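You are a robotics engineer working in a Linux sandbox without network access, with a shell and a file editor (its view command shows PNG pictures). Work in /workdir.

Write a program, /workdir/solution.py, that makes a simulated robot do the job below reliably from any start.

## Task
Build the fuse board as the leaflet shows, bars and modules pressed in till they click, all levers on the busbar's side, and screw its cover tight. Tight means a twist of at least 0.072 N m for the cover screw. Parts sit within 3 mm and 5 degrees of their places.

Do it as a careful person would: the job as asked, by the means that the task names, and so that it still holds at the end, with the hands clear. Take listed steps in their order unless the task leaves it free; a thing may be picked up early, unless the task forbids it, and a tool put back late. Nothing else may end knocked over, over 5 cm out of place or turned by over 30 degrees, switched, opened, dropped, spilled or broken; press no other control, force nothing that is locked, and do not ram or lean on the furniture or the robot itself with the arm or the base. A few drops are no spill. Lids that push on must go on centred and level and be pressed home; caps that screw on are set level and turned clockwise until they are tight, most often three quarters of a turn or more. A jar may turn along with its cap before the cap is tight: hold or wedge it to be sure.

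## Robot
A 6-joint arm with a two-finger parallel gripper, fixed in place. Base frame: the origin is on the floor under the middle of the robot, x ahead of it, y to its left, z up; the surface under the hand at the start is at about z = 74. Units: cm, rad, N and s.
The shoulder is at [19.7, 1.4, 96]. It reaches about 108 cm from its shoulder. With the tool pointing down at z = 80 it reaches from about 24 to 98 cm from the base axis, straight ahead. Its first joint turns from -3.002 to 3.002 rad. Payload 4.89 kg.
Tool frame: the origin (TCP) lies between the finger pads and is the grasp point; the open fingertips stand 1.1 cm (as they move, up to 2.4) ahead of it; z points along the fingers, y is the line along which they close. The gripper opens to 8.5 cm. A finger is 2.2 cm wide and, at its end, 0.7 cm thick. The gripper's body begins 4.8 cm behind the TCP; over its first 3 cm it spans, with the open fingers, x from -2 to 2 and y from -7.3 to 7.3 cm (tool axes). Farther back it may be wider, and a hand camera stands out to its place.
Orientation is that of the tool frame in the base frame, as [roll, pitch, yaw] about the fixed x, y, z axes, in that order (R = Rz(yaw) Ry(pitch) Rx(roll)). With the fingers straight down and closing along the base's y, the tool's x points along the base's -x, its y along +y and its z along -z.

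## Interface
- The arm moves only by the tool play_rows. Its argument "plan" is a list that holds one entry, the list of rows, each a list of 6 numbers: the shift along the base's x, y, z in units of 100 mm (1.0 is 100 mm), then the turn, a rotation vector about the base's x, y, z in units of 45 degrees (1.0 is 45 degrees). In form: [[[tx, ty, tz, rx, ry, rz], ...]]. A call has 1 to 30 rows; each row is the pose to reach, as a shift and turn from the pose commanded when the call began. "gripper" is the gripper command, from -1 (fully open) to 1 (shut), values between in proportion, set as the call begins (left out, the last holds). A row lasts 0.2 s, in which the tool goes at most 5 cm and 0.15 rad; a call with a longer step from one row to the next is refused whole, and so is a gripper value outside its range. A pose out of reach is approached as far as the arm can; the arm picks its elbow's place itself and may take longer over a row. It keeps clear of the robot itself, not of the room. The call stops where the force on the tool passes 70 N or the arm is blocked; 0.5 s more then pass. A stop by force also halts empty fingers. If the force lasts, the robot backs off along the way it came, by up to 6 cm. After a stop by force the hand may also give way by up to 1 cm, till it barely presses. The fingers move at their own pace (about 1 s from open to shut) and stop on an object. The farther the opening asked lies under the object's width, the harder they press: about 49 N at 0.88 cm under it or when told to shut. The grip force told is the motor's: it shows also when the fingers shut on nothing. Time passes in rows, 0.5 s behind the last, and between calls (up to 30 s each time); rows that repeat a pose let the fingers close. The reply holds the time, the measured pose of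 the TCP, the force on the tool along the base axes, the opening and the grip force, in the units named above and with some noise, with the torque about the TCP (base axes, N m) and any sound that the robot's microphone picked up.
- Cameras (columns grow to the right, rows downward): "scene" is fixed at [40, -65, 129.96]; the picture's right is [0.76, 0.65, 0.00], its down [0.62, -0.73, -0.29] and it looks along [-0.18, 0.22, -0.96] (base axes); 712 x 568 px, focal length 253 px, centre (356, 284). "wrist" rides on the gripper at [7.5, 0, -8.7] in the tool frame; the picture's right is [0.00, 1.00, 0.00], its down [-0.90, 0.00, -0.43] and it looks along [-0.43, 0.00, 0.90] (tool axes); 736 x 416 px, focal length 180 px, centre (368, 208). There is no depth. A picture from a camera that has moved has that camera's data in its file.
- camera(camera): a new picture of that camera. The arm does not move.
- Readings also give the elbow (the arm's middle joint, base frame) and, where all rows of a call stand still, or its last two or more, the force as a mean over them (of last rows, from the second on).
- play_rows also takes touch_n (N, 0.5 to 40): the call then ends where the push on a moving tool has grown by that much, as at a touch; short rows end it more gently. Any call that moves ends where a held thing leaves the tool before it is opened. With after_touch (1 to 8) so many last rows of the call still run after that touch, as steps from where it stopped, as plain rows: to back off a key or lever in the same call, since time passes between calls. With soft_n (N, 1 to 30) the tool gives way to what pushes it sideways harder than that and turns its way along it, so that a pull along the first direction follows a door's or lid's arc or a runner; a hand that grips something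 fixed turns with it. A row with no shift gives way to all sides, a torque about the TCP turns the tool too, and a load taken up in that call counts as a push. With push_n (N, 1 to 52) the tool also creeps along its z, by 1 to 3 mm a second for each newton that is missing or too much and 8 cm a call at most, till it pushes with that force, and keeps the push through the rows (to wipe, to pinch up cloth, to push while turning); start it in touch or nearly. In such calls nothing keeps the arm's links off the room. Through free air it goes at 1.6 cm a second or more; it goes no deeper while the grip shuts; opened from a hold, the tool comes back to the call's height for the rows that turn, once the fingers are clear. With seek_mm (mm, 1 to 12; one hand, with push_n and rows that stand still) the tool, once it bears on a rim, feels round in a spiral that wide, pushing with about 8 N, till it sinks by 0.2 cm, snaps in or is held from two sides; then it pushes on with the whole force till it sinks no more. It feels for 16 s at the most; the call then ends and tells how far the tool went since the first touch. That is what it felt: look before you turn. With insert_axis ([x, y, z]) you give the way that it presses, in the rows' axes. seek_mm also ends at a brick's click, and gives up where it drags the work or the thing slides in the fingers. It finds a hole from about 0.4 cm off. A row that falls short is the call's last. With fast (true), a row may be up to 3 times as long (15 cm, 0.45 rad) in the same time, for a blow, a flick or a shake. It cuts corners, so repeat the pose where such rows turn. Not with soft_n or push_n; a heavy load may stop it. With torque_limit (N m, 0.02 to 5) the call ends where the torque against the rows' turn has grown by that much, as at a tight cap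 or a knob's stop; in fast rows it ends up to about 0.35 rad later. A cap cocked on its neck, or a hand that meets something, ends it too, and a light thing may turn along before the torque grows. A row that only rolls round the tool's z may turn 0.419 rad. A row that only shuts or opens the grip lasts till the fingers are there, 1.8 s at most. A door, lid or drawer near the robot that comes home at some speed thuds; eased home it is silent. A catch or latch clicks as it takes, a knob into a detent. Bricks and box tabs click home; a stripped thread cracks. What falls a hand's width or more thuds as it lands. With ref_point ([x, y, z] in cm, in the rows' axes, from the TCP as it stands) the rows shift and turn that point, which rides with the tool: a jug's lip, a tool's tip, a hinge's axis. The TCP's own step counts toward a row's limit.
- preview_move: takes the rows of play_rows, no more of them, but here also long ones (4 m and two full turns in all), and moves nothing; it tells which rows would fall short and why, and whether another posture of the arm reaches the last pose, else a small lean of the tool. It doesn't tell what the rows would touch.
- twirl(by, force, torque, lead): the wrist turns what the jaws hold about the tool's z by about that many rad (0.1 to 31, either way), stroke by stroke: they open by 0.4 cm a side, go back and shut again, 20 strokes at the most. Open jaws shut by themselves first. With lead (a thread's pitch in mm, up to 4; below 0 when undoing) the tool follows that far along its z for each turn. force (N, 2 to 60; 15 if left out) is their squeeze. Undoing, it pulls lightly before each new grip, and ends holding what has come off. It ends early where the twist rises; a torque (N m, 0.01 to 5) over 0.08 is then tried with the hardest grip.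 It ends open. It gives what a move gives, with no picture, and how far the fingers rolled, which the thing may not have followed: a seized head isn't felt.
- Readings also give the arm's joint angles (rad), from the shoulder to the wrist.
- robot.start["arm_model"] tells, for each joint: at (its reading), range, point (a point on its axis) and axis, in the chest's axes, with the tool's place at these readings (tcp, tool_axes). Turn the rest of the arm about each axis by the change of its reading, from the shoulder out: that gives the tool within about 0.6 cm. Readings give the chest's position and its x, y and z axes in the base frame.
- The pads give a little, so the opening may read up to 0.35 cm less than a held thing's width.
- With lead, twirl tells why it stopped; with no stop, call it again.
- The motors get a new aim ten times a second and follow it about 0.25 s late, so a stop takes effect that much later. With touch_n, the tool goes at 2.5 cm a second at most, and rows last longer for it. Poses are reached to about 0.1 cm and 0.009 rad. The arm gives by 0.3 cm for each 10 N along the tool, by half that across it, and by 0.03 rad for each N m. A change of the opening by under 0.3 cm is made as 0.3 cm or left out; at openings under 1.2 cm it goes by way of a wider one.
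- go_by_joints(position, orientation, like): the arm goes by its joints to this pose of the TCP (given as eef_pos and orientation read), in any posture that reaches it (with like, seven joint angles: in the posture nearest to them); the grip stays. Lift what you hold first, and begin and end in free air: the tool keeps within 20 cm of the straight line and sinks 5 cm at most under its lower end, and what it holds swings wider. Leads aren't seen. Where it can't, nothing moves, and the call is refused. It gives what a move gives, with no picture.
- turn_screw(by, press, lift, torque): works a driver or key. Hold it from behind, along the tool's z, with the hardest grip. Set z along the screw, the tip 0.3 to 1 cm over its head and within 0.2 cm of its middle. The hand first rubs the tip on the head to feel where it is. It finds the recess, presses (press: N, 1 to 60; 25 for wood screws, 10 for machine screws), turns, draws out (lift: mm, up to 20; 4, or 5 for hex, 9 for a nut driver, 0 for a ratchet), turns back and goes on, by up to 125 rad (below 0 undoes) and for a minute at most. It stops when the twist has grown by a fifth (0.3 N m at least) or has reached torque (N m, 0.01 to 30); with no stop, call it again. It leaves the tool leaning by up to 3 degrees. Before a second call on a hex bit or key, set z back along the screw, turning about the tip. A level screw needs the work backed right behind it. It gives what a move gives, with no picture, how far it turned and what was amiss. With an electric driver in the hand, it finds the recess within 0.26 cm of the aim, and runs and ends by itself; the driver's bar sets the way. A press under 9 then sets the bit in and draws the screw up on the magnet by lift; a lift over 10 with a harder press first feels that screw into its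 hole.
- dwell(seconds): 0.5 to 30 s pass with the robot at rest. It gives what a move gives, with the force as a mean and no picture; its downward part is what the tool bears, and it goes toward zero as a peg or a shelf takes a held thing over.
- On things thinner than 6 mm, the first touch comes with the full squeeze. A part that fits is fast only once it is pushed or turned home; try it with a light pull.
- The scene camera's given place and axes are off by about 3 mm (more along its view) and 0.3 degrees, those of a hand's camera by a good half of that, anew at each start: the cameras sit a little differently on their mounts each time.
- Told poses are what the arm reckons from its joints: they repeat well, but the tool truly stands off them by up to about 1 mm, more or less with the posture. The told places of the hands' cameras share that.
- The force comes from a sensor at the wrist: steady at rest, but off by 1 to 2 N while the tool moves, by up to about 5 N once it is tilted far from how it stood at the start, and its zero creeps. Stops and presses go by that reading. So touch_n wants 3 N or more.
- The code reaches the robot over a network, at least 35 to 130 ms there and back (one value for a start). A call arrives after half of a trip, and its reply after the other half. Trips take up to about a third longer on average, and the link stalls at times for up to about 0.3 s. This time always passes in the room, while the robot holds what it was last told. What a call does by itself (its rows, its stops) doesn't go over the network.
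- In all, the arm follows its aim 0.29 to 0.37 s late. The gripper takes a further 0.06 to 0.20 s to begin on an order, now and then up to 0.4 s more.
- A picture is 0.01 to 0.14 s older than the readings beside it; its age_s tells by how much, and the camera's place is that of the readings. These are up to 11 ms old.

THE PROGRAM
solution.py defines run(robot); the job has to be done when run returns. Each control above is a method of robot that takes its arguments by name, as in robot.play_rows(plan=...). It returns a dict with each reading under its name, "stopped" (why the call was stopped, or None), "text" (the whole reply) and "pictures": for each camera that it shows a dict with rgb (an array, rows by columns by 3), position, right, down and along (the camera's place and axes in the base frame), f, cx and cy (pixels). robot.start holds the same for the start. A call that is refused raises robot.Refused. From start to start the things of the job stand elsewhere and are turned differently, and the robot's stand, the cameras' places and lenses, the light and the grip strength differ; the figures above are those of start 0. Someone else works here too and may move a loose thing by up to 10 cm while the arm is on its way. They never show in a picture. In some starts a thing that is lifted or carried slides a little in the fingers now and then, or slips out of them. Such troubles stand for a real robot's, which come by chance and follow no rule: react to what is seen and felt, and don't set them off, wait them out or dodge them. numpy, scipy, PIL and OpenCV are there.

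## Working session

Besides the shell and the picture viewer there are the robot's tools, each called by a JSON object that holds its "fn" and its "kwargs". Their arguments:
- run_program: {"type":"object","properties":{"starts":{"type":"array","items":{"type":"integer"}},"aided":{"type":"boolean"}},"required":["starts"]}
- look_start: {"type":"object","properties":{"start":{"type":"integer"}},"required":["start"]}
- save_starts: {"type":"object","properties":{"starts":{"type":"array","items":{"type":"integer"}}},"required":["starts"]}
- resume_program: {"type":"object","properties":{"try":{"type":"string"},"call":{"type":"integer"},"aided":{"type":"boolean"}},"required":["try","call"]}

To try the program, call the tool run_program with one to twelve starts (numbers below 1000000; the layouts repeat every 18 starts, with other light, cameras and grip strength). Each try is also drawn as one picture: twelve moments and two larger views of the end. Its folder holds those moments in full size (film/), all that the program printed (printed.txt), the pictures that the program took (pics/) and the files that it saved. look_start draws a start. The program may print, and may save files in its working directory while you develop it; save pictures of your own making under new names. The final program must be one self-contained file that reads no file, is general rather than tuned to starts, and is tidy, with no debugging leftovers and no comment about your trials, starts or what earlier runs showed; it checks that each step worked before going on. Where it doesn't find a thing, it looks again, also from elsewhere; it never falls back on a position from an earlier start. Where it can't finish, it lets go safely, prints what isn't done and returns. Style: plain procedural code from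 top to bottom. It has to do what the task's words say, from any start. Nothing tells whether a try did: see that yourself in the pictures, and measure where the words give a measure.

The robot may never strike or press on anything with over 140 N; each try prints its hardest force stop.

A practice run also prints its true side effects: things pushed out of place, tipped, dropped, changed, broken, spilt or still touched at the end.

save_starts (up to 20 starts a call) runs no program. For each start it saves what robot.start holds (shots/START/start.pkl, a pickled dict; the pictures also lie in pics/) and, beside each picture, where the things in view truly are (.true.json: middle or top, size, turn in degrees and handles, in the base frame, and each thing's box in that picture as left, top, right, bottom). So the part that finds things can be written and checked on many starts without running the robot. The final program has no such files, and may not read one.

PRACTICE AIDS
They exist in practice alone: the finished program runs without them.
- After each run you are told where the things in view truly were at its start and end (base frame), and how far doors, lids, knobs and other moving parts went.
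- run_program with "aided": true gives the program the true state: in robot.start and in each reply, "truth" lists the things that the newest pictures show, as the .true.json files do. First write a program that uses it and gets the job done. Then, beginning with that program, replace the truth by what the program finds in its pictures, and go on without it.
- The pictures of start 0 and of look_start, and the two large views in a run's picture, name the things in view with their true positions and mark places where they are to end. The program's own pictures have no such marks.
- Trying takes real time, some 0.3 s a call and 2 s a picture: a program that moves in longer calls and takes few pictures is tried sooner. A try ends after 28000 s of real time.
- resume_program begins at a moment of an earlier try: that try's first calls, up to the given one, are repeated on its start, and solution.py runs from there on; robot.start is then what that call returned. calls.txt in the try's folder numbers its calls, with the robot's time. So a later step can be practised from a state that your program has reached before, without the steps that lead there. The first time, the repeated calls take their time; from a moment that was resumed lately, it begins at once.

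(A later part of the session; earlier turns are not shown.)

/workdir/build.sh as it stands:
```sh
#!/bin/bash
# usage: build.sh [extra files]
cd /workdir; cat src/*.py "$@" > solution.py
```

```bash
cd /workdir && cat src/c_parts.py && cat dev.py && cat t122.py
```

```text
# ---------------------------------------------------------------- the parts

WOOD, ORANGE, RED, YELLOW, GREEN, BLUE, PALE, DARK, STEEL, DULL, BRASS, HOLE, PLAIN, NOT_WOOD, WARMTH, UNSEEN = range(16)


def block(colour, x, y, z):
    """A coloured box. Each extent is a half size or a pair of bounds."""
    return colour, np.transpose([(-s, s) if np.isscalar(s) else sorted(s) for s in (x, y, z)])


def decal(colour, x, y, z):
    return block(colour, x, y, (z - 0.04, z + 0.002))


def around(middle, half):
    return middle - half, middle + half


def mirrored(axis, *blocks):
    return list(blocks) + [(colour, np.sort(bounds * (1 - 2 * AXES[axis]), 0)) for colour, bounds in blocks]


def edges_of(colours, bounds, spacing):
    """Points along the edges that show, and the direction of the edge at each."""
    points, ways = [], []
    for low, high in bounds:
        for a, b, c in ((0, 1, 2), (1, 2, 0), (2, 0, 1)):
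            if high[a] - low[a] < 0.25:
                continue
            count = max(1, int((high[a] - low[a]) / spacing))
            along = low[a] + (np.arange(count) + 0.5) / count * (high[a] - low[a])
            for u in (low[b], high[b]):
                for v in (low[c], high[c]):
                    on = along[:, None] * AXES[a] + u * AXES[b] + v * AXES[c]
                    probes = on[:, None, None] + 0.03 * np.array([[i * AXES[b] + j * AXES[c]] for i in (-1, 1) for j in (-1, 1)])
                    inside = ((probes > bounds[:, 0]) & (probes < bounds[:, 1])).all(3)
                    paint = np.where(inside.any(2), colours[::-1][inside[:, :, ::-1].argmax(2)], -1)
                    filled, ordered = (paint >= 0).sum(1), np.sort(paint, 1)
                    shows = (filled % 2 == 1) | ((filled == 2) & (ordered[:, 2] != ordered[:, 3]))
                    points.append(on[shows])
                    ways.append(np.tile(AXES[a], (shows.sum(), 1)))
    return np.vstack(points), np.vstack(ways)


def kind_of(name, blocks, rests, grain=0.25):
    """A kind of thing: how it looks, the room that it takes, and the ways in which it can rest on the bench."""
    colours, bounds = np.array([b[0] for b in blocks]), np.array([b[1] for b in blocks])
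    boxes, shown = solids(bounds), colours != UNSEEN
    bulk = boxes[boxes[:, 3:6].min(1) > 0.05]
    middle = (bounds.min((0, 1)) + bounds.max((0, 1))) / 2
    rests = [shift(*-apply(T, middle)[:2], T[2, 3] or -lowest(moved(T, bulk))) @ pose(T[:3, :3]) for T in rests]
    points, ways = edges_of(colours[shown], bounds[shown], 1.2 * grain)
    return Record(name=name, blocks=blocks, boxes=boxes[shown], colours=colours[shown], bulk=bulk, points=points, ways=ways,
                           middle=middle, radius=np.linalg.norm(bounds.max((0, 1)) - middle), rests=rests, grain=grain, grasps=[])


def module(name, half, colour):
    return kind_of(name, [block(PALE, half, 4.09, (0.48, 4.68)), block(PALE, half, 2.22, (4.68, 7.0)),
                          *mirrored(1, block(PALE, half, (1.82, 4.09), (0, 0.48))),
                          block(colour, half - 0.21, (-1.5, -0.42), (7.0, 7.75)), decal(colour, half - 0.1, (0.2, 0.9), 7.0)],
                   [UPRIGHT, spin(1, 90), spin(1, -90)])


def bar(name, colour):
    """From above, the body shows too little beside the brass for its colour to be seen."""
    heads = [decal(PLAIN, around(0.885 * (k - 3.5), 0.26), 0.26, 2.44) for k in range(8)]
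    return kind_of(name, [block(colour, 4.0, 0.6, (0, 1.5)), decal(BRASS, 4.0, 0.6, 1.5), block(BRASS, 3.7, 0.45, (1.5, 2.4)), *heads],
                   [UPRIGHT, spin(0, 90)])


def trough(colour, x, y, half):
    return ([block(colour, around(x, half + 0.22), around(y + s * 0.8, 0.11), (1.6, 3.7)) for s in (-1, 1)]
            + [block(colour, around(x + s * (half + 0.11), 0.11), around(y, 0.69), (1.6, 3.7)) for s in (-1, 1)]
            + [block(colour, around(x, half), around(y, 0.69), (1.6, 3.25))])


UPRIGHT = np.eye(4)
MARKS = [(GREEN, -7.2, 0.7), (GREEN, -5.4, 0.7), (BLUE, -3.6, 0.7), (BLUE, -1.8, 0.7),
         (ORANGE, 0, 0.7), (ORANGE, 1.8, 0.7), (YELLOW, 4.5, 1.6), (RED, 8.1, 1.6)]
CASE = kind_of("case", [
    block(WOOD, 15, 11.2, (0, 1.3)), block(PALE, 13, 10, (1.3, 1.6)), block(PALE, 13, (-10, -9.73), (1.6, 7.4)),
    block(PALE, 13, (9.73, 10), (1.6, 4.4)), block(PALE, 4.2, (9.73, 10), (4.4, 7.4)), block(PALE, 10, 1.7, (1.6, 3.04)),
    *mirrored(0, block(PALE, (12.73, 13), 9.73, (1.6, 7.4)), block(PALE, (7.8, 13), (9.73, 10), (4.4, 7.4)),
              block(PALE, (10, 10.57), 1.9, (1.6, 4.55)), block(UNSEEN, around(11.7, 0.5), 0.5, (1.6, 7.4))),
    *trough(GREEN, -5.6, 6.6, 4.1), *trough(BLUE, 5.6, 6.6, 4.1), *trough(PALE, -1.8, -6.42, 7.59),
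    *[decal(colour, around(x, half), 1.2, 3.04) for colour, x, half in MARKS]], [UPRIGHT], 0.5)
COVER = kind_of("cover", [
    *mirrored(1, block(PALE, 13.42, (2.42, 10.4), (0.8, 1.1)), block(PALE, 10, (2.43, 3.31), (1.1, 2.6)),
              block(PALE, 13.42, (10.15, 10.4), (0, 0.8))),
    *mirrored(0, block(PALE, (10.09, 13.42), 2.42, (0.8, 1.1)), block(PALE, (13.17, 13.42), 10.15, (0, 0.8))),
    decal(YELLOW, 10.05, (-9.32, -6.81), 1.1)], [UPRIGHT], 0.5)
BUSBAR = kind_of("busbar", [
    block(DARK, 7.5, 0.6, (0, 1.6)), block(ORANGE, 7.2, 0.25, (1.6, 1.9)), block(UNSEEN, 7.5, 0.6, (1.6, 2.6)),
    *[block(ORANGE, around(1.8 * k - 6.3, 0.27), 0.25, (1.9, 2.6)) for k in range(8)]], [UPRIGHT, spin(0, 90), spin(1, 90)])
ENTRY = kind_of("cable entry", [*mirrored(1, block(DARK, 2.3, (0.22, 0.69), (0, 3.4))), block(DARK, 1.71, 0.22, (0.4, 3.4))],
                [UPRIGHT, spin(0, 90)])
BLANK = kind_of("blanking module", [block(PALE, 0.88, 2.22, (0.48, 6.95)), *mirrored(1, block(PLAIN, 0.88, (1.82, 2.22), (0, 0.48)))],
                [UPRIGHT, spin(1, 90)])
EARTH_BAR, NEUTRAL_BAR = bar("earth bar", GREEN), bar("neutral bar", BLUE)
MAIN_SWITCH, LEAKAGE_SWITCH = module("main switch", 1.78, RED), module("earth leakage switch", 1.78, YELLOW)
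ORANGE_BREAKER, BLUE_BREAKER, GREEN_BREAKER = (module(name + " lever breaker", 0.88, colour)
                                               for name, colour in (("orange", ORANGE), ("blue", BLUE), ("green", GREEN)))
SCREW = kind_of("screw", [block(STEEL, 0.02, 0.4, 0.155), block(DULL, 0.02, 0.2, (-1.355, -0.155)),
                          block(UNSEEN, 0.4, 0.4, 0.155), block(UNSEEN, 0.2, 0.2, (-1.355, -0.155))],
                [shift(z=0.42) @ spin(1, 80.5)], 0.15)
DRIVER = kind_of("screwdriver", [
    block(STEEL, 0.02, 0.25, (0, 10.2)), block(YELLOW, 0.02, 1.3, (10.2, 12.7)), block(DARK, 0.02, 1.55, (12.7, 19.2)),
    block(YELLOW, 0.02, 1.4, (19.2, 20.7)), block(UNSEEN, 0.25, 0.25, (0, 10.2)), block(UNSEEN, 1.6, 1.6, (10.2, 20.7))],
    [shift(z=0.535) @ spin(1, 86.9)], 0.32)
SCREW_STAND = kind_of("screw stand", [block(WOOD, 3.7, 1.7, (0, 1.2)), *mirrored(0, decal(HOLE, around(2, 0.25), 0.25, 1.2))], [UPRIGHT])
LEAFLET = kind_of("leaflet", [block(PALE, 21, (0, 33), (-0.4, 0))], [spin(0, 60)], 1.0)
import glob,pickle,sys,time
import numpy as np
src=''.join(open(f).read() for f in sorted(glob.glob('/workdir/src/*.py')))
exec(compile(src,'solution','exec'),globals())
from view import mont
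world.misses=[]; world.screw_shift=0.08; arm.barred=[]; world.smears=np.zeros((200,120),np.float32); arm.aim=np.eye(4); arm.base=np.array([6,0,96.]); world.bench=74.0; arm.load=NO_BOXES; arm.held=None
RUNS={int(d.split('start')[1])%18:d for d in sorted(glob.glob('/workdir/runs/02[12]_start*')) if len(glob.glob(d+'/snap_c*'))}
KIND={'fuse board case':CASE,'fuse board cover':COVER,'busbar':BUSBAR,'cable entry':ENTRY,'blanking module':BLANK,'earth bar':EARTH_BAR,'neutral bar':NEUTRAL_BAR,'main switch':MAIN_SWITCH,'earth leakage switch':LEAKAGE_SWITCH,'orange lever breaker':ORANGE_BREAKER,'blue lever breaker':BLUE_BREAKER,'green lever breaker':GREEN_BREAKER}
def P(f): return pickle.load(open(f,'rb'))
def V(f,cam='wrist'):
    d=P(f) if isinstance(f,str) else f
    arm.at=pose(Rotation.from_euler('xyz',d['orientation']).as_matrix(),d['eef_pos']); arm.opening=d.get('opening',d.get('gripper_width',8.5))
    return view_of(cam,d['pictures'][cam] if 'pictures' in d else d)
def reset():
    world.mount={'wrist':np.eye(4),'scene':np.eye(4)}; world.tints={'wrist':[],'scene':[]}; world.bench=74.0; world.gone=[]
reset()
PAL=np.array([(60,110,150),(0,140,255),(0,0,255),(0,255,255),(0,255,0),(255,80,0),(255,255,255),(120,0,120),(0,0,0),(0,150,150),(0,0,0),(0,0,0)],np.float32)
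def show(v):
    S=np.stack(v.shades,-1).astype(np.float32)/255
    return np.uint8(np.clip(S@PAL,0,255)*(0.4+0.6*(v.weight>0))[...,None])
def bgr(v): return np.uint8(np.clip(v.rgb,0,255))[:,:,::-1].copy()
def overlay(v,kind,T,others=NO_BOXES,s=4,pad=10):
    pts=apply(T,kind.points); uv=project(v,pts); seen=in_sight(v,pts,np.vstack([moved(T,kind.boxes),others]))
    im=cv2.resize(bgr(v),None,fx=s,fy=s,interpolation=cv2.INTER_CUBIC)
    for u in uv[seen]: cv2.circle(im,(int(((u[0]+.5)*s-.5)*16),int(((u[1]+.5)*s-.5)*16)),14,(255,0,255),-1,cv2.LINE_AA,4)
    lo=np.maximum((uv.min(0)-pad)*s,0).astype(int); hi=((uv.max(0)+pad)*s).astype(int)
    return im[lo[1]:hi[1],lo[0]:hi[0]]
def LV(f,mount=True):
    d=P(f); d['rgb']=cv2.imdecode(d['png'],1); arm.at=d['at']; arm.opening=d['opening']; arm.load=d['load']
    if mount: world.mount['wrist']=d['mount']
    v=view_of(d['cam'],d); v.d=d; return v
def LS(dr):
    s=P(dr+'/start.pkl'); arm.base=np.array(s['chest position'])+6*np.array(s['chest axes'][0]); arm.load=NO_BOXES
    return s,[V(s,c) for c in s['pictures']]
NAMED={k.name:k for k,_ in STOCK}
def LW(f):
    w=P(f); world.things=[Record(kind=NAMED[t[0]],pose=t[1],score=t[2] if len(t)>2 else 1) for t in w['things']]; world.case=world.things[0]
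    world.outline=w['outline']; world.mount['wrist']=w['mount']; world.tints=w['tints']; world.bench=w['bench']; world.headroom=12.0; world.whim=0; world.dice=np.random.default_rng(0)
    if w.get('blocks'): world.case.kind=kind_of('case',w['blocks'],[UPRIGHT],0.5)
    arm.held=None; arm.load=NO_BOXES
    return w
def crop(v,pts,s=4,pad=12):
    uv=project(v,pts); lo=np.maximum(np.int32(uv.min(0)-pad),0); hi=np.int32(uv.max(0)+pad)
    return cv2.resize(bgr(v)[lo[1]:hi[1],lo[0]:hi[0]],None,fx=s,fy=s,interpolation=cv2.INTER_CUBIC)
def cropsh(v,c,pts,s=4,pad=12):
    uv=project(v,pts); lo=np.maximum(np.int32(uv.min(0)-pad),0); hi=np.int32(uv.max(0)+pad)
    return cv2.resize(np.dstack([v.shades[c]]*3)[lo[1]:hi[1],lo[0]:hi[0]],None,fx=s,fy=s,interpolation=cv2.INTER_NEAREST)
def truth(v,name,near=None):
    m=[q for q in v.d['truth'] if name in q['name']]
    return m[0] if near is None else min(m,key=lambda q:np.linalg.norm(q['centre']-near))
FULL=kind_of('case',CASE.blocks+[(c,b+s.site[:3,3]) for s in STEPS if s.kind is not SCREW for c,b in s.kind.blocks],[UPRIGHT],.5)
def layouts():
    for dr in sorted(glob.glob('/workdir/runs/02[45]_*')):
        reset(); w=LW(dr+'/world.pkl'); s=P(dr+'/start.pkl'); arm.base=np.array(s['chest position'])+6*np.array(s['chest axes'][0])
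        yield dr
def sub(f,a,b):
    s=open(f).read(); assert s.count(a)==1,(f,a,s.count(a)); open(f,'w').write(s.replace(a,b))
import re as _re, json
def start_view(dr,cam):
    d=json.load(open(f'{dr}/pics/000_{cam}.json')); d['rgb']=cv2.imread(f'{dr}/pics/000_{cam}.png')[:,:,::-1].copy()
    s=P(f"/workdir/shots/{int(dr.split('start')[1])%18}/start.pkl"); arm.load=NO_BOXES
    arm.at=pose(Rotation.from_euler('xyz',s['orientation']).as_matrix(),s['eef_pos']); arm.opening=8.5
    return view_of(cam,d)
def true_parts(dr):
    n=int(dr.split('start')[1])%18; txt=open('/workdir/starts.txt').read().split('=== start ')[n+1]
    return [(m[0],np.array(eval(m[1])),float(m[2]),float(m[3])) for m in _re.findall(r'\n   ([a-z ]+) (\[.*?\]) \[.*?\] (\S+) (\S+)',txt)]
def surveys(pat=('runs/02[45]_*','runs/033_*','runs/04[1-9]_*','runs/0[5-9][0-9]_*')):
    """loads each run's survey views into world.views; yields dir and the saved world"""
    for dr in sorted(sum((glob.glob('/workdir/'+p) for p in pat),[])):
        st=sorted(glob.glob(dr+'/state_00*'))
        if not st or not glob.glob(dr+'/view_010*'): continue
        reset(); w=LW(st[0]); s=P(f"/workdir/shots/{int(dr.split('start')[1])%18}/start.pkl")
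        arm.base=np.array(s['chest position'])+6*np.array(s['chest axes'][0])
        world.views=[start_view(dr,c) for c in ('scene','wrist')]
        for f in sorted(glob.glob(dr+'/view_*'))[:26]:
            d=P(f)
            if abs(np.linalg.norm(d['at'][:3,2]-(0,0,-1)))<0.65 and d['position'][2]-74>32.5 and not d.get('held'): world.views.append(LV(f,False))
        yield dr,wcat: t122.py: No such file or directory
```

```bash
cd /workdir && cat src/d_vision.py && cat exp/trace.py && cat exp/sv.py && cat build.sh && ls runs/055_start171 | head -30
```

```text
# ---------------------------------------------------------------- seeing

HUES = [(24, 28, 39, 43), (8, 13, 25, 29), (-30, -15, 8, 13), (39, 44, 75, 90), (75, 95, 150, 170), (190, 205, 240, 260)]
WOOD_TINT = np.float32([1.21, 1.0, 0.74])
ON_BENCH = np.eye(6)[[0, 1, 5]]


def ramp(values, zero, one):
    return np.clip((values - zero) / (one - zero), 0, 1)


def rays(view, u, v):
    """The directions in which a view's pixels look."""
    ahead = np.stack(np.broadcast_arrays((u - view.centre[0]) / view.f, (v - view.centre[1]) / view.f, 1.0), -1)
    return ahead @ eye_of(view)[:3, :3].T


def eye_of(view):
    return view.told @ world.mount[view.camera]


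def project(view, points):
    seen = apply(inverse(eye_of(view)), points)
    return view.f * seen[..., :2] / np.maximum(seen[..., 2:], 0.01) + view.centre


def sample(image, pixels, how=cv2.INTER_LINEAR):
    pixels = np.float32(pixels).reshape(len(pixels), -1, 2)
    return cv2.remap(image, pixels, None, how)


def note_tint(view):
    """Notes the colour of the bench's wood in a view: it is the warmest of the colours that fill much of the picture."""
    pixels = view.rgb[(view.weight > 0.2 * view.weight.max()) & (view.rgb.min(2) > 20) & (view.rgb.max(2) < 245)]
    if len(pixels) > 0.02 * view.weight.size and len(world.tints[view.camera]) < 12:
        warmth = np.log(pixels[:, 0] / pixels[:, 2])
        usual = np.percentile(warmth, 92)
        for _ in range(3):
            wood = abs(warmth - usual) < 0.12
            usual = np.median(warmth[wood])
        world.tints[view.camera].append(np.median(pixels[wood] / pixels[wood, 1:2], 0))


def balance(view):
    """Gains that take the camera's colour cast out."""
    return WOOD_TINT / np.median(world.tints[view.camera] or [WOOD_TINT], 0)


def shades_of(view):
    """How much each pixel looks like each of the colours. In a glare, orange takes on the hue of wood."""
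    rgb = view.rgb * (1 + (balance(view) - 1) * ramp(view.rgb[..., 1:2], 255, 235))
    hue, strength, _ = cv2.split(cv2.cvtColor(rgb, cv2.COLOR_RGB2HSV))
    hue[hue > 300] -= 360
    coloured = ramp(strength + 0.07 * (abs(hue - 30) > 20), 0.2, 0.33)
    shades = [coloured * ramp(hue, a, b) * ramp(hue, d, c) for a, b, c, d in HUES]
    glare = ramp(view.rgb[..., 0], 244, 252)
    shades[ORANGE] = np.maximum(shades[ORANGE], glare * shades[WOOD] * ramp(cv2.blur(glare * shades[WOOD], (41, 41)), 0.4, 0.2))
    wood, warmth = shades[WOOD] * ramp(strength, 0.56, 0.48), rgb[..., 0] - rgb[..., 2]

    def against_wood(image, width):
        usual = (image * wood * view.weight).sum() / ((wood * view.weight).sum() + 1e-6) + 0.01
        return image * (cv2.blur(wood, (width, width)) + 0.01) / (cv2.blur(image * wood, (width, width)) + 0.01 * usual)

    light = against_wood(rgb.mean(2), 61)
    pale = (1 - coloured) * ramp(light, 0.55, 0.9)
    dark = np.maximum((1 - coloured) * ramp(light, 1.05, 0.75), ramp(light, 0.55, 0.35) * ramp(strength, 0.55, 0.38))
    steel = ramp(against_wood(warmth, 21), 0.85, 0.5) * ramp(against_wood(strength, 21), 0.97, 0.8)
    dull = steel * ramp(cv2.erode(against_wood(rgb.mean(2), 21), None), 1.08, 0.95)
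    brass = ramp(hue, 28, 34) * ramp(hue, 65, 55) * ramp(strength, 0.4, 0.52)
    hole = ramp(light / (cv2.erode(light, cv2.circle(np.zeros((9, 9), np.uint8), (4, 4), 4, 1)) + 0.01), 0.95, 0.7)
    off_hue = np.maximum(32 - hue, hue - 32 - 20 * glare * ramp(strength, 0.56, 0.48))
    not_wood = 1 - ramp(strength, 0.17, 0.27) * ramp(off_hue, 14, 9) * ramp(np.maximum(light, strength), 0.28, 0.38)
    shades += [pale, dark, steel, dull, brass, hole, np.maximum(1 - coloured, dark), not_wood, shades[WOOD] * ramp(warmth, 0, 150)]
    return [np.uint8(255 * shade) for shade in shades]


def weights_in(view, boxes):
    """A weight for each pixel by how sharply it sees from above; it is 0 where the boxes are in the way."""
    rows, columns = view.rgb.shape[:2]
    ways = rays(view, np.arange(1.5, columns, 4), np.arange(1.5, rows, 4)[:, None])
    free = np.isinf(first_hit(view.told[:3, 3], ways.reshape(-1, 3), boxes)[0]).reshape(ways.shape[:2])
    steep = np.maximum(-ways[..., 2], 0) / np.linalg.norm(ways, axis=2)
    return cv2.resize(np.float32(free * steep ** 6 * (view.f / max(view.told[2, 3] - world.bench, 20)) ** 2 / 30), (columns, rows))


def view_of(camera, picture):
    """A picture with its camera's pose, its colours, and the weights of its pixels."""
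    told = pose(np.column_stack([picture["right"], picture["down"], picture["along"]]), picture["position"])
    robot = np.vstack([moved(arm.at, hand(arm.opening)), arm_outline(arm.at) if camera == "scene" else NO_BOXES])
    view = Record(camera=camera, tool=arm.aim, told=told, f=picture["f"], centre=np.array([picture["cx"], picture["cy"]]) - 0.5,
                           rgb=cv2.GaussianBlur(np.float32(picture["rgb"]), (0, 0), 0.6),
                           robot=robot[np.linalg.norm(robot[:, :3] - told[:3, 3], axis=1) > 2.5])
    view.weight = weights_in(view, np.vstack([view.robot, moved(arm.at, arm.load)]))
    note_tint(view)
    view.shades = shades_of(view)
    return view


def plan_view(views, colour, corner, size, grain, least=1e-4):
    """A map of one colour in the level plane through the corner, blended from the views. It fades where they have less than the least weight."""
    total, weights = np.zeros(size[::-1], np.float32), least
    for view in views:
        lens = np.array([[view.f, 0, view.centre[0]], [0, view.f, view.centre[1]], [0, 0, 1]])
        warp = lens @ (inverse(eye_of(view)) @ pose(grain * AXES, corner))[:3, [0, 1, 3]]
        shade, weight = (cv2.warpPerspective(image, warp, size, flags=cv2.WARP_INVERSE_MAP | cv2.INTER_LINEAR)
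                         for image in (view.shades[colour], view.weight))
        total += shade * weight
        weights += weight
    return total / weights / 255


def footprints(shapes, low, size, grain):
    """A map from the corner low on, with 1 under each set of points."""
    marks = np.zeros(size[::-1], np.uint8)
    for points in shapes:
        cv2.fillConvexPoly(marks, cv2.convexHull(np.int32(np.round((points[:, :2] - low) / grain))), 1)
    return marks


def pattern(kind, rest):
    """The thing seen from above: points with their colours, in groups; the last group rings it and should differ."""
    boxes, step = moved(rest, kind.boxes), kind.grain / 2
    ring = max(3, round(0.42 / step) * (kind is SCREW))
    line_up = np.arange(-kind.radius - (ring + 3) * step, kind.radius + (ring + 3) * step, step)
    starts = np.stack(np.broadcast_arrays(line_up, line_up[:, None], 50.0), -1) + apply(rest, kind.middle)
    drop, index = first_hit(starts.reshape(-1, 3), np.tile(-UP, (starts.size // 3, 1)), boxes)
    empty = (np.isinf(drop) | (kind.colours[index] == WOOD)).reshape(starts.shape[:2])
    away, nearest = distance_transform_edt(empty, return_indices=True)
    colours = kind.colours[index].reshape(empty.shape)[tuple(nearest)]
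    starts[..., 2] -= drop.reshape(empty.shape)[tuple(nearest)]
    groups = []
    for colour in np.unique(kind.colours):
        depth = distance_transform_edt(~empty & (colours == colour))
        if depth.max() > 1:
            groups.append(depth >= min(np.percentile(depth[depth > 0], 75), 2))
    colours[empty & np.isin(colours, (BRASS, STEEL, DULL, DARK))] = NOT_WOOD if kind is SCREW else PLAIN
    groups = [np.c_[starts[group], colours[group]] for group in groups + [(away >= ring) & (away <= ring + 1)]]
    return [group[np.unique(np.int32(np.arange(40) * 0.618 % 1 * len(group)))] for group in groups]


def agreement(kind, means):
    """One score from the mean shade of each group of a pattern. A screw is told from an edge by the bare wood all round it."""
    return np.prod([mean + 0.03 for mean in means[:-1]], 0) ** (1 / (len(means) - 1)) * (1 - means[-1]) ** (4 if kind is SCREW else 1)


def search(kind, rest, views, low, high, count, others):
    """The poses between two corners of the bench where the thing's pattern suits the views best."""
    grain, groups, maps, tall = kind.grain, pattern(kind, rest), {}, others[:, 2] > world.bench + 8
    views = [Record(**vars(view) | {"weight": weights_in(view, others[tall]) * (view.weight > 0)}) for view in views]
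    edge = int(kind.radius / grain) + 6
    columns, rows = np.int32((high - low) / grain)
    for group in groups:
        group[:, 2] = np.round(group[:, 2] / grain) * grain
        for height, colour in set(map(tuple, group[:, 2:])) - set(maps):
            maps[height, colour] = plan_view(views, int(colour), np.r_[low - edge * grain, world.bench + height],
                                             (columns + 2 * edge, rows + 2 * edge), grain, 1e-4 if kind is LEAFLET else 0.05)
    free = cv2.dilate(footprints([world.outline], low, (columns, rows), grain), None, iterations=int((kind is not SCREW) / grain))
    free &= ~footprints(corners_of(others[~tall]), low, (columns, rows), grain)
    found = []
    for half_turn in (0, 180):
        best, best_yaw = np.zeros((2, rows, columns), np.float32)
        for yaw in range(half_turn, half_turn + 180, 5):
            means = []
            for group in groups:
                cells = np.int32(np.round(apply(spin(2, yaw), group[:, :3]) / grain)) + edge
                total = np.zeros_like(best)
                for (i, j, _), key in zip(cells, group[:, 2:]):
                    total += maps[tuple(key)][j:j + rows, i:i + columns]
                means.append(total / len(group))
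            score = agreement(kind, means) * free
            best_yaw[score > best] = yaw
            best = np.maximum(best, score)
        for j, i in np.argwhere((best >= cv2.dilate(best, np.ones((9, 9)))) & (best > 0.15)):
            found.append((best[j, i], shift(*(low + grain * np.array([i, j])), world.bench) @ spin(2, best_yaw[j, i]) @ rest))
    return [T for _, T in sorted(found, key=lambda f: -f[0])[:count]]


def in_sight(view, points, boxes):
    """Which points lie in the picture, hidden neither by the robot nor by the boxes."""
    eye, pixels = eye_of(view)[:3, 3], project(view, points)
    seen = ((pixels > 6) & (pixels < 2 * view.centre - 6)).all(1)
    if seen.any():
        ways, middle = eye - points[seen], points[seen].mean(0)
        share = np.clip((boxes[:, :3] - middle) @ (eye - middle) / np.sum((eye - middle) ** 2), 0, 1)
        aside = np.linalg.norm(boxes[:, :3] - middle - share[:, None] * (eye - middle), axis=1)
        near = aside < np.linalg.norm(boxes[:, 3:6], axis=1) + np.linalg.norm(points[seen] - middle, axis=1).max()
        seen[seen] = first_hit(points[seen], ways, np.vstack([view.robot, boxes[near]]), -0.025)[0] > 1
    return seen


def edge_profiles(kind, T, views, others, reach):
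    """For each edge point in sight, the contrast across the edge in quarter pixels,
    and how fast the point moves that way with a twist of the thing and with one of the camera."""
    points, ways, middle = apply(T, kind.points), kind.ways @ T[:3, :3].T, apply(T, kind.middle)
    steps, boxes = np.arange(-reach - 0.5, reach + 0.6, 0.25), np.vstack([moved(T, kind.boxes), others])
    contrasts, rates = [np.zeros((0, len(steps) - 4))], [np.zeros((0, 12))]
    for view in views:
        along, eye = project(view, points + 0.01 * ways) - project(view, points), eye_of(view)
        seen = in_sight(view, points, boxes) & (np.linalg.norm(along, axis=1) > 0.016)
        if not seen.any():
            continue
        at, along = points[seen], along[seen] / np.linalg.norm(along[seen], axis=1)[:, None]
        pixels, across = project(view, at), along[:, ::-1] * (-1, 1)
        strip = sum(sample(view.rgb, (pixels + k * along)[:, None] + across[:, None] * steps[:, None], cv2.INTER_CUBIC) for k in (-1, 0, 1))
        contrasts.append(np.linalg.norm(strip[:, 4:] - strip[:, :-4], axis=2) / (strip.mean((1, 2)) + 60)[:, None])
        rate = np.stack([((project(view, at + 0.001 * way) - pixels) * across).sum(1) / 0.001 for way in AXES], 1)
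        rates.append(np.c_[rate, np.cross(at - middle, rate), -rate @ eye[:3, :3], np.cross(rate, at - eye[:3, 3]) @ eye[:3, :3]])
    return np.vstack(contrasts), np.vstack(rates)


def nearest_edges(contrast, reach):
    """How many pixels off the likeliest edge lies in each profile, and how clear it is."""
    steps = np.linspace(-reach, reach, contrast.shape[1])[1:-1]
    peaks = (contrast[:, 1:-1] >= contrast[:, :-2]) & (contrast[:, 1:-1] > contrast[:, 2:])
    peak = (peaks * np.sqrt(contrast[:, 1:-1]) * np.exp(-0.5 * (steps / (0.6 * reach)) ** 2)).argmax(1)
    before, top, after = (contrast[np.arange(len(peak)), peak + k] for k in range(3))
    return steps[peak] + 0.125 * (before - after) / np.minimum(before - 2 * top + after, -1e-4), peaks.any(1) * ramp(top, 0.03, 0.2)


def robust_solution(A, miss, weight, scale, doubt):
    """Least squares that gives way to outliers; doubt is how far each unknown may be expected to be off."""
    x = np.zeros(A.shape[1])
    for width in (3, 2, 1, 1, 1):
        trust = weight ** 2 / (1 + ((miss - A @ x) / (width * scale)) ** 2) / (4 * scale) ** 2
        x = np.linalg.solve(A.T @ (A * trust[:, None]) + np.diag(1 / doubt ** 2), A.T @ (trust * miss))
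    return x


def twisted(T, twist, about=np.zeros(3)):
    return pose(rotation_matrix(twist[3:]), about + twist[:3]) @ pose(place=-about) @ T


def align(kind, T, views, others, slack, freedom=ON_BENCH):
    """Tries all small moves of a pose, up to slack in each of three ways, and takes the one that meets the most edges."""
    sizes = np.where(freedom[:, 3:].any(1), slack / kind.radius * 1.5, slack)
    twists = (np.indices((11, 11, 11)).reshape(3, -1).T / 5 - 1) * sizes @ freedom
    contrast, rates = edge_profiles(kind, T, views, others, 20)
    if not len(contrast):
        return T
    keep = slice(None, None, 1 + len(contrast) // 1000)
    blur = 4 * np.clip(0.12 * slack * np.median(np.linalg.norm(rates[:, :3], axis=1)), 0.3, 2)
    ridges = gaussian_filter1d(np.sqrt(np.minimum(contrast[keep], 0.5)), blur, axis=1)
    cells = np.clip(np.int32(4 * (rates[keep, :6] @ twists.T + 20) + 0.5), 0, ridges.shape[1] - 1)
    return twisted(T, twists[np.take_along_axis(ridges, cells, 1).sum(0).argmax()], apply(T, kind.middle))


def fit(kind, T, views, others=NO_BOXES, freedom=ON_BENCH, reaches=(2.5, 1.5, 1.5), mount=False):
    """Moves a pose, by the twists allowed, till the thing's edges lie on those in the views. Also gives the share that do."""
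    doubt = np.r_[np.where(freedom[:, 3:].any(1), 0.1, 0.5), [0.2] * 3, [0.004] * 3]
    for reach in reaches:
        contrast, rates = edge_profiles(kind, T, views, others, reach)
        miss, weight = nearest_edges(contrast, reach)
        A = np.c_[rates[:, :6] @ freedom.T, rates[:, 6:] * mount]
        x = robust_solution(A, miss, weight, 0.15 * reach, doubt)
        T = twisted(T, x[:-6] @ freedom, apply(T, kind.middle))
        world.mount["wrist"] = world.mount["wrist"] @ twisted(np.eye(4), x[-6:])
    return T, (np.sqrt(weight) * (abs(miss - A @ x) < 0.6)).sum() / (len(miss) + 5)


def repeats(kind, T):
    """Whether the thing, seen from above, has a row of like edges along its length."""
    return abs(T[2, 0]) < 0.5 if kind is BUSBAR else kind in (EARTH_BAR, NEUTRAL_BAR) and T[2, 2] > 0.5


def best_along(kind, T, view, others):
    """Of the fits along a bar's length, gives the one whose blocks, as flat colours, explain the view best."""
    reach = 4.5 if kind is BUSBAR else 3.0
    margin = (reach + 0.3, 0.1, 0.1)
    window = project(view, corners_of(solids([kind.points.min(0) - margin, kind.points.max(0) + margin], T))[0])
    rows, columns = np.nonzero(footprints([window], 0, view.weight.shape[::-1], 1) & (view.weight > 0))
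    rows, columns = rows[::1 + len(rows) // 2500], columns[::1 + len(rows) // 2500]
    red, green, blue = np.log(view.rgb[rows, columns].T + 15)

    def explained(S):
        far, index = first_hit(eye_of(view)[:3, 3], rays(view, columns, rows), moved(S, kind.boxes))
        labels = np.where(np.isinf(far), 0, index + 1)
        return sum((np.bincount(labels, tone) ** 2 / np.maximum(np.bincount(labels), 1)).sum() for tone in (red - green, blue - green, green / 3))

    return max((fit(kind, T @ shift(x), [view], others)[0] for x in np.arange(-reach, reach + 0.1, 0.3)), key=explained)


def right_way_up(T, views, others):
    """A cable entry's pose, or the same upside down, whichever has its two pale spots where the views show them: nearer to its top."""
    angles = np.arange(0, 2 * np.pi, 0.3)
    rim, ways = (np.stack([np.cos(a), 0 * a, np.sin(a)], 1) for a in (angles, angles + np.pi / 2))
    spots = Record(points=np.vstack([0.75 * rim + (x, y, 1.9) for x in (-1, 1) for y in (-0.69, 0.69)]), ways=np.tile(ways, (4, 1)),
                   boxes=ENTRY.boxes, middle=ENTRY.middle)
    return max((T, T @ shift(z=3.4) @ spin(1, 180)), key=lambda S: edge_profiles(spots, S, views, others, 1)[0].max(1).sum())


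def register(kind, starts, views, others, slack):
    """The best fit within about slack of any of these poses, and the share of its edges that the views bear out."""
    return max((fit(kind, S, views, others) for T in starts for S in (T, align(kind, T, views, others, slack))), key=lambda f: f[1])


def screw_in(view, place, others):
    """The pose of a screw that lies near a place, from its outline against the wood; None if no outline there is a screw's.
    Unlike a smear of paint, a screw has a dull shank; unlike the bench's edge, it has wood all round."""
    low, grain, fits = place[:2] - 3.6, 0.04, []
    steel, dull = (plan_view([view], colour, np.r_[low, world.bench + 0.33], (180, 180), grain) for colour in (STEEL, DULL))
    for yaw in range(0, 360, 4):
        x, y = np.moveaxis((np.indices((61, 61)).T - 30) * grain @ spin(2, yaw)[:2, :2], -1, 0)
        off = np.minimum(0.36 * (np.hypot((x - 0.5) / 0.34, y / 0.42) - 1), np.maximum(abs(x + 0.2) - 0.56, abs(y) - 0.23))
        inside = ramp(off, 0.04, -0.04)
        parts = inside, inside * (x < 0.1), (1 - inside) * ramp(off, 0.24, 0.16), ramp(off, 0.12, 0.2) * ramp(off, 0.44, 0.36)
        inside, shank, ring, beyond = (part / part.sum() for part in parts)
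        scores = cv2.filter2D(steel, -1, inside - ring / 2 - 1.5 * beyond) + cv2.filter2D(dull, -1, (shank - ring) / 2)
        _, score, _, cell = cv2.minMaxLoc(scores[30:-30, 30:-30])
        fits.append((score, low + grain * np.add(cell, 30), yaw))
    for score, middle, yaw in sorted(fits, key=lambda f: -f[0]):
        clear = np.isinf(first_hit(np.r_[middle, world.bench], UP[None], others[others[:, 2] < world.bench + 8], 0.5)[0][0])
        if score > 0.88 and clear and cv2.pointPolygonTest(world.outline, tuple(middle), False) > 0:
            return shift(*middle, world.bench) @ spin(2, yaw) @ shift(-world.screw_shift) @ SCREW.rests[0]
    return None


def likeness(kind, T, views, others=NO_BOXES):
    """How well the colours in the views bear out that the thing is at T."""
    groups = pattern(kind, pose(T[:3, :3]))
    members = np.concatenate([[k] * len(group) for k, group in enumerate(groups)]).astype(int)
    points, colours = np.vstack(groups)[:, :3] + T[:3, 3], np.int32(np.vstack(groups)[:, 3])
    shade, weights = np.zeros((2, len(points)))
    for view in views:
        pixels = project(view, points)
        weight = sample(view.weight, pixels)[:, 0] * in_sight(view, points + 0.05 * UP, np.vstack([moved(T, kind.boxes), others]))
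        for colour in set(colours):
            shade += (colours == colour) * weight * sample(view.shades[colour], pixels)[:, 0] / 255
        weights += weight
    shade, weights = (np.bincount(members, values, len(groups)) for values in (shade, weights))
    return agreement(kind, shade / (weights + 1e-6))


import pickle, time, traceback, sys
LOG = Record(share=0, shares=[], n=0, truth=None, calls=0, file=open('log.txt','w'), t0=time.time(), depth=0)
def log(*a): print(f"{LOG.calls:4d} {'  '*LOG.depth}", *a, file=LOG.file, flush=True)
def fmt(T): return f"{T[:3,3].round(2)} yaw {heading(T[:3,0]):.1f} up {T[2,:3].round(2)}"
def state(name):
    pickle.dump(dict(things=[(t.kind.name,t.pose,getattr(t,'score',1)) for t in world.things],outline=getattr(world,'outline',None),mount=world.mount['wrist'],tints=world.tints,bench=world.bench,
        base=arm.base,more=dict(home=world.home),calls=LOG.calls,blocks=world.case.kind.blocks if hasattr(world,'case') else None),open(name,'wb'))
def look(camera="wrist"):
    r = arm.robot.camera(camera=camera); p = r["pictures"][camera]; LOG.n += 1; LOG.calls += 1; LOG.truth = r.get('truth')
    d = {k: v for k, v in p.items() if k != 'rgb'}
    d.update(png=cv2.imencode('.png', p['rgb'])[1], cam=camera, at=arm.at, opening=arm.opening, load=arm.load, mount=world.mount['wrist'], truth=r.get('truth'),
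             tints=world.tints, things=[(t.kind.name, t.pose) for t in world.things], held=arm.held and (arm.held.kind.name, arm.grip))
    pickle.dump(d, open(f'view_{LOG.n:03d}.pkl', 'wb'))
    world.view = view_of(camera, p); world.view.n = LOG.n
    return world.view
def err(kind,T):
    if not LOG.truth: return ''
    c=apply(T,kind.middle if kind.name!='case' else CASE.middle); m=[q for q in LOG.truth if kind.name in q['name'] and (kind.name!='cover' or 'screw' not in q['name'])]
    if not m: return ''
    q=min(m,key=lambda q:np.linalg.norm(c-q['centre'])); return f"err {(c-q['centre']).round(2)} tyaw {q.get('yaw')} tilt {q.get('tilt')}"
_note=note
def note(reply):
    LOG.calls+=1; _note(reply)
    extra=[l for l in reply['text'].split('\n') if l.startswith('heard')]
    if getattr(LOG,'verbose',0) or extra or (reply.get('stopped') and 'as was asked' not in reply['stopped']) or 'out of reach' in reply['text']: log('   .',arm.at[:3,3].round(2),'F',arm.force,'w',arm.opening,reply.get('stopped'),extra)
def traced(name,show):
    f=globals()[name]
    def g(*a,**k):
        LOG.depth+=1
        try: r=f(*a,**k)
        except Trouble as e: LOG.depth-=1; log(name,'TROUBLE',e); raise
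        LOG.depth-=1; s=show(r,*a,**k)
        if s: log(name,s)
        return r
    globals()[name]=g
_find=find
def find(kind,*a):
    r=_find(kind,*a); log('find',kind.name,[(round(float(s),2),T[:2,3].round(1).tolist()) for s,T in r]); return r
_fit=fit
def fit(*a,**k):
    r=_fit(*a,**k); LOG.share=round(float(r[1]),2); LOG.shares=getattr(LOG,'shares',[])[-30:]+[LOG.share]; return r
traced('confirm',lambda r,t,T,*a: f"{t.kind.name} {r} view {LOG.n} {fmt(t.pose)} {err(t.kind,t.pose)}")
_refit=refit
def refit(t,v,*a):
    T=t.pose; r=_refit(t,v,*a); log('refit',t.kind.name,r,LOG.share,'view',LOG.n,'moved',(t.pose-T)[:2,3].round(2),round(degrees_between(t.pose,T),1),err(t.kind,t.pose)); return r
_check_grip=check_grip
def check_grip(v):
    g=arm.grip; _check_grip(v); log('grip',LOG.shares[-2:],'view',LOG.n,'changed',(apply(arm.grip,arm.held.kind.middle)-apply(g,arm.held.kind.middle)).round(2),round(degrees_between(arm.grip,g),1),err(arm.held.kind,arm.at@arm.grip))
_mark_gone=mark_gone
def mark_gone(v,p):
    LOG.shares=[]; _mark_gone(v,p); log('neighbours',LOG.shares[:14],[t.kind.name for t in world.gone] or '')
def tfmt(r): return r and f"last {r.last} w {r.grasp.width} back {(-r.grasp.pose[:3,2]).round(2)} open {r.opening:.1f}/{r.release:.1f} to {fmt(r.place)} q {joints_for(r.place@r.grasp.pose).round(1)}"
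traced('plan',lambda r,t,*a,**k: f"{t.kind.name} {tfmt(r)}")
traced('pick',lambda r,t,g,o: f"{t.kind.name} w {arm.opening} grip {arm.reply['grip_force']}")
traced('put',lambda r,*a,**k: "done")
_feel=feel
def feel(T,*a):
    r=_feel(T,*a)
    if r and sys._getframe(1).f_code.co_name!='tap': log('  touch',round(height_over(T),2),'over aim; z',round(arm.at[2,3]-world.bench,2),'F',arm.force)
    return r
traced('seat',lambda r,s,T: f"{s.kind.name} h {height_over(T):.2f} off {(world.case.pose[:3,:2].T@(arm.at-T)[:3,3]).round(2)}")
traced('press',lambda r,*a: f"{clicked()} z {arm.at[2,3]-world.bench:.2f}")
traced('tap',lambda r,T,*a: f"{r:.2f} at {apply(inverse(world.case.pose),apply(arm.at@arm.grip,(0,0,0))).round(2)} F {arm.force}")
traced('recover',lambda r: "done")
def after(r,*a):
    state(f'state_{LOG.calls-1:04d}.pkl'); return f"DONE {a[0].kind.name if a and hasattr(a[0],'kind') else ''} t {arm.reply['t']:.0f} real {time.time()-LOG.t0:.0f} cpu {time.process_time():.0f} mem {__import__('resource').getrusage(0).ru_maxrss//1000}"
traced('install',after); traced('set_screw',after); traced('survey',after)

def gfmt(): b=arm.grip[:3,2]; return f"tip {arm.grip[:3,3].round(2)} lean {np.degrees(np.arctan2(-b[0],-b[2])):.1f} len {np.linalg.norm(arm.grip[:3,3]-driver_pivot()):.2f} w {arm.opening} view {LOG.n}"
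traced('find_tip',lambda r,*a: gfmt()); traced('swivel',lambda r,*a: gfmt())
traced('drive',lambda r,*a: 'done'); traced('tighten',lambda r,*a: after(r)); traced('put_back',lambda r,*a: after(r)); traced('head_height',lambda r,*a: f"{r:.2f}")
_note2=note
def note(reply):
    tq=getattr(arm,'reply',reply)['torque'][2]; _note2(reply)
    if 'turned' in reply and arm.held: log(f"screw turned {reply['turned']} twist {reply['torque'][2]-tq:.2f} tip",apply(inverse(world.case.pose)@arm.at,arm.grip[:3,3]).round(2),reply['stopped'],f"real {time.time()-LOG.t0:.0f}")
class GaveUp(Exception): pass
_persist=persist
def persist(job,*d):
    n=[0]
    def job2(*d):
        n[0]+=1
        if time.time()-LOG.t0>getattr(LOG,"limit",8000) or getattr(LOG,'lost',0)>=2: raise GaveUp()
        try: return job(*d)
        except Trouble as e: LOG.lost=getattr(LOG,'lost',0)+('was not found' in str(e)); raise
    try: return _persist(job2,*d)
    except GaveUp: print('gave up (debug)'); return False

def cfmt(t): return f"{apply(inverse(world.case.pose),middle_of(t)).round(1)} tilt {np.degrees(np.arccos(np.clip(t.pose[2,2],-1,1))):.0f}"
_clues_in=clues_in
def clues_in(v,o,b=None):
    c=_clues_in(v,o,b); c.ids=(getattr(v,'n',None),b and b.n,b and b.case); return c
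_any_pose=any_pose
def any_pose(kind,guess,clues,low,high,others):
    T,s=_any_pose(kind,guess,clues,low,high,others); LOG.any=getattr(LOG,'any',0)+1
    pickle.dump(dict(kind=kind.name,guess=guess,ids=[c.ids for c in clues],low=low,high=high,others=others,T=T,score=s,case=world.case.pose),open(f'any_{LOG.any}.pkl','wb')); state(f'astate_{LOG.any}.pkl')
    log('any',LOG.any,kind.name,'case' if clues[0].ids[1] else 'bench',len(clues),f'score {s:.2f}',cfmt(Record(kind=kind,pose=T)),err(kind,T)); return T,s
_refit_case=refit_case
def refit_case(views):
    T=world.case.pose; r=_refit_case(views); log('album',len(views),r,LOG.shares[-2:],'view',LOG.n,'moved',(world.case.pose-T)[:2,3].round(2),round(degrees_between(world.case.pose,T),1),err(world.case.kind,world.case.pose)); return r
traced('find_again',lambda r,t: f"{t.kind.name} {r} astray {astray(t)} {cfmt(t)}")
traced('pinch',lambda r,t,g: f"{t.kind.name} cost {g.cost:.1f} open {g.opening:.1f} lean {np.degrees(np.arccos(-g.tool[2,2])):.0f} h {height_over(g.tool):.2f} w {arm.opening}")
traced('nudge',lambda r,t,d: f"{t.kind.name} cost {d.cost:.1f} by {(world.case.pose[:3,:2].T@d.way[:3,3]).round(1)}")
traced('rescue',lambda r,t: f"{t.kind.name} done astray {astray(t)}"); traced('press_in',lambda r,*a:'done'); traced('seek_everywhere',lambda r,t: f"{t.kind.name} {r}")cat: exp/sv.py: No such file or directory
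```

```bash
cd /workdir && cat t124.py; cat lg; head -c 5000 runs/055_start171/log.txt; ls -la src bak | head -50; diff -r src bak/src_055 && echo same
```

```text
from dev import *
import dev,re,os
list_grasps()
s=open('runs/046_start120/solution.py').read()
new=dev.search
if s: exec(re.search(r'^def search.*?(?=\n\n\n)',s,re.S|re.M)[0],dev.__dict__)
old=dev.search
for dr in sorted(sum((glob.glob(p) for p in sys.argv[1:]),[])):
    st=sorted(glob.glob(dr+'/state_0*'))
    if not st: continue
    w=LW(st[0]); arm.base=w['base']; ref=list(world.things); vs=[start_view(dr,'scene')] if os.path.exists(dr+'/pics/000_scene.png') else []
    for f in sorted(glob.glob(dr+'/view_*'))[:20]:
        d=P(f)
        if len(d['things'])>3: break
        if d['position'][2]-74>32.5: vs.append(LV(f,False))
    res=[]
    for f in (old,new):
        dev.search=f; world.views=vs; world.things=[world.case]; take_stock(STOCK[1:]); out=[]
        for t in ref[1:]:
            m=[(np.linalg.norm(middle_of(t)-middle_of(q)),q.score) for q in world.things if q.kind is t.kind]
            if not m or min(m)[0]>1.5: out.append(f'{t.kind.name} off {min(m)[0]:.0f}' if m else t.kind.name+' none')
        res.append(out)
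    print(dr[5:],len(vs),'old',res[0],'new',res[1],flush=True)
#!/bin/bash
# lg RUN FROM TO [width]
sed 's/  */ /g' runs/$1*/log.txt | awk -v a=${2:-0} -v b=${3:-99999} '$1>=a && $1<=b' | grep -v "^ *[0-9]* find \| neighbours \|put done" | awk '/ tap /{n++; if(n>6) next} !/ tap /{n=0} {print}' | cut -c1-${4:-160}
  11    find case [(0.39, [63.2, -44.6])]
  11    find cover [(0.66, [84.9, -21.8])]
  11    find leaflet [(0.47, [77.3, -55.6])]
  23    find case [(0.64, [63.2, -44.6])]
  38    find cover [(0.79, [84.9, -21.7])]
  38    find leaflet [(0.49, [77.3, -55.5])]
  38    find screwdriver [(0.32, [69.7, -14.5])]
  38    find main switch [(0.46, [11.0, -69.1])]
  38    find earth leakage switch [(0.55, [21.9, -58.1])]
  38    find earth bar [(0.53, [29.1, -46.5])]
  38    find neutral bar [(0.46, [38.8, -93.5])]
  38    find green lever breaker [(0.52, [38.5, -73.1]), (0.37, [32.2, -61.7])]
  38    find blue lever breaker [(0.44, [35.1, -57.3]), (0.43, [28.1, -70.9])]
  38    find orange lever breaker [(0.39, [50.3, -61.0]), (0.34, [29.1, -65.5])]
  38    find busbar [(0.54, [40.6, -37.9])]
  38    find blanking module [(0.13, [76.2, -55.2])]
  38    find cable entry [(0.53, [52.8, -23.8]), (0.4, [60.1, -26.3])]
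  38    find screw stand [(0.45, [74.1, -2.8])]
  38    find screw [(0.46, [58.4, -17.8]), (0.44, [75.2, 5.9])]
  40      find blanking module []
  40    confirm blanking module False view 18 [ 76.2 -55.2  74. ] yaw 136.4 up [0. 0. 1.] 
  40    find blanking module [(0.51, [63.0, -10.7]), (0.13, [76.2, -55.2]), (0.12, [84.8, -46.0]), (0.11, [81.6, -37.3])]
  42      find blanking module [(0.16, [62.7, -6.4])]
  42    confirm blanking module False view 19 [ 76.2 -55.2  74. ] yaw 136.4 up [0. 0. 1.] 
  44      find blanking module []
  44    confirm blanking module False view 20 [ 76.2 -55.2  74. ] yaw 136.4 up [0. 0. 1.] 
  46      find blanking module []
  46    confirm blanking module False view 21 [ 76.2 -55.2  74. ] yaw 136.4 up [0. 0. 1.] 
  48      find blanking module []
  48    confirm blanking module False view 22 [ 76.2 -55.2  74. ] yaw 136.4 up [0. 0. 1.] 
  50    confirm screw True view 23 [ 58.46 -18.01  74.42] yaw 16.0 up [-0.99  0.    0.17] 
  52    confirm screw True view 24 [75.12  5.76 74.42] yaw 20.0 up [-0.99  0.    0.17] 
  77      find blanking module [(0.38, [63.0, -10.7]), (0.14, [46.7, -18.5]), (0.14, [85.3, -45.6]), (0.13, [76.3, -55.1])]
  79        find blanking module [(0.19, [62.7, -6.4])]
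  79      confirm blanking module False view 38 [0. 0. 0.] yaw 0.0 up [0. 0. 1.] 
  81        find blanking module [(0.12, [45.7, -20.0])]
  81      confirm blanking module False view 39 [0. 0. 0.] yaw 0.0 up [0. 0. 1.] 
  83        find blanking module []
  83      confirm blanking module False view 40 [0. 0. 0.] yaw 0.0 up [0. 0. 1.] 
  85        find blanking module []
  85      confirm blanking module False view 41 [0. 0. 0.] yaw 0.0 up [0. 0. 1.] 
 150      find blanking module [(0.34, [63.0, -10.7]), (0.12, [69.1, -23.5]), (0.11, [74.7, -79.1]), (0.1, [71.1, -77.8])]
 152        find blanking module [(0.16, [63.4, -7.1])]
 152      confirm blanking module False view 75 [0. 0. 0.] yaw 0.0 up [0. 0. 1.] 
 154        find blanking module []
 154      confirm blanking module False view 76 [0. 0. 0.] yaw 0.0 up [0. 0. 1.] 
 154      confirm blanking module False view 76 [0. 0. 0.] yaw 0.0 up [0. 0. 1.] 
 157        find blanking module [(0.44, [71.4, -80.0])]
 157      confirm blanking module True view 77 [ 71.37 -80.04  74.  ] yaw 35.8 up [0. 0. 1.] 
 157    seek_everywhere blanking module True
 157  survey DONE  t 343 real 532 cpu 93 mem 520
 167  find case [(0.65, [63.2, -44.6])]
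 167  album 4 True [0.69, 0.69] view 81 moved [-0.   -0.01] 0.0 
 169      find busbar [(0.85, [40.6, -37.9])]
 169    confirm busbar True view 82 [ 40.59 -37.87  74.6 ] yaw 86.4 up [0. 1. 0.] 
 169    neighbours [0.8, 0.83, 0.84, 0.65] 
 169    plan busbar last False w 2.6 back [-0.5   0.87  0.  ] open 4.2/4.2 to [ 41.72 -65.35  81.5 ] yaw 15.0 up [-1.  0.  0.] q [-1.2  0.9  1.9  3.9  1.7  0.1]
 172      refit busbar True 0.82 view 83 moved [ 0.06 -0.  ] 0.1 
 179    pick busbar w 2.59 grip 54.2
 181      grip [0.79, 0.82] view 84 changed [-0.13  0.01  0.  ] 0.0 
 184        touch 0.5 over aim; z 7.18 F [-0.7  2.2  3.5]
 189    put done
 191      find busbar [(0.45, [41.6, -65.0])]
 191    confirm busbar True view 85 [ 41.6  -65.03  81.5 ] yaw 11.5 up [-1.  0.  0.] 
 191    neighbours [0.85, 0.8, 0.8, 0.77, 0.81, 0.64] 
 191    plan busbar last False w 1.2 back [-0.71  0.    0.71] open 2.8/2.8 to [ 53.98 -76.01  74.  ] yaw 15.0 up [0. 0. 1.] q [-1.4  1.2  0.8  2.   0.8 -1.6]
 194      refit busbar True 0.72 view 86 moved [ 0.17 -0.17] 5.4 
 201    pick busbar w 1.2 grip 44.8
 203      grip [0.38, 0.57] view 87 changed [-0.01  0.06 -0.  ] 0.0 
 206        touch 0.62 over aim; z 2.67 F [-0.9  1.2  5. ]
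 211    put done
 213      find busbar [(0.74, [54.1, -76.0])]
 213    confirm busbar True view 88 [ 54.08 -75.99  74.  ] yaw 15.0 up [0. 0. 1.] 
 213    neighbours [0.77, 0.67, 0.84, 0.04] ['blanking module']
 218      neighbours [0.69] 
 218      find blanking module [(0.76, [78.3, -85.7]), (0.61, [70.1, -77.0]), (0.52, [74.0, -81.1])]
 221        find blanking module [(0.38, [74.3, -84.9])]
 221      confirm blabak:
total 12
drwxr-xr-x  3 agent agent 4096 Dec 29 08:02 .
drwxr-xr-x 10 agent agent 4096 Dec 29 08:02 ..
drwxr-xr-x  2 agent agent 4096 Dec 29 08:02 src_055

src:
total 140
drwxr-xr-x  2 agent agent  4096 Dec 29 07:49 .
drwxr-xr-x 10 agent agent  4096 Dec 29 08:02 ..
-rw-r--r--  1 agent agent  4466 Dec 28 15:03 a_head.py
-rw-r--r--  1 agent agent  8604 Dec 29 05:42 b_arm.py
-rw-r--r--  1 agent agent  6976 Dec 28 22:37 c_parts.py
-rw-r--r--  1 agent agent 19798 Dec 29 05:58 d_vision.py
-rw-r--r--  1 agent agent 14088 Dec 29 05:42 e_world.py
-rw-r--r--  1 agent agent 18764 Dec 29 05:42 ee_stray.py
-rw-r--r--  1 agent agent 14871 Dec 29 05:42 f_plan.py
-rw-r--r--  1 agent agent  8686 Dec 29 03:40 g_moves.py
-rw-r--r--  1 agent agent  7483 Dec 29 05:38 h_fit.py
-rw-r--r--  1 agent agent  6843 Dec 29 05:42 i_screw.py
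-rw-r--r--  1 agent agent  2097 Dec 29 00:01 z_run.py
same
```

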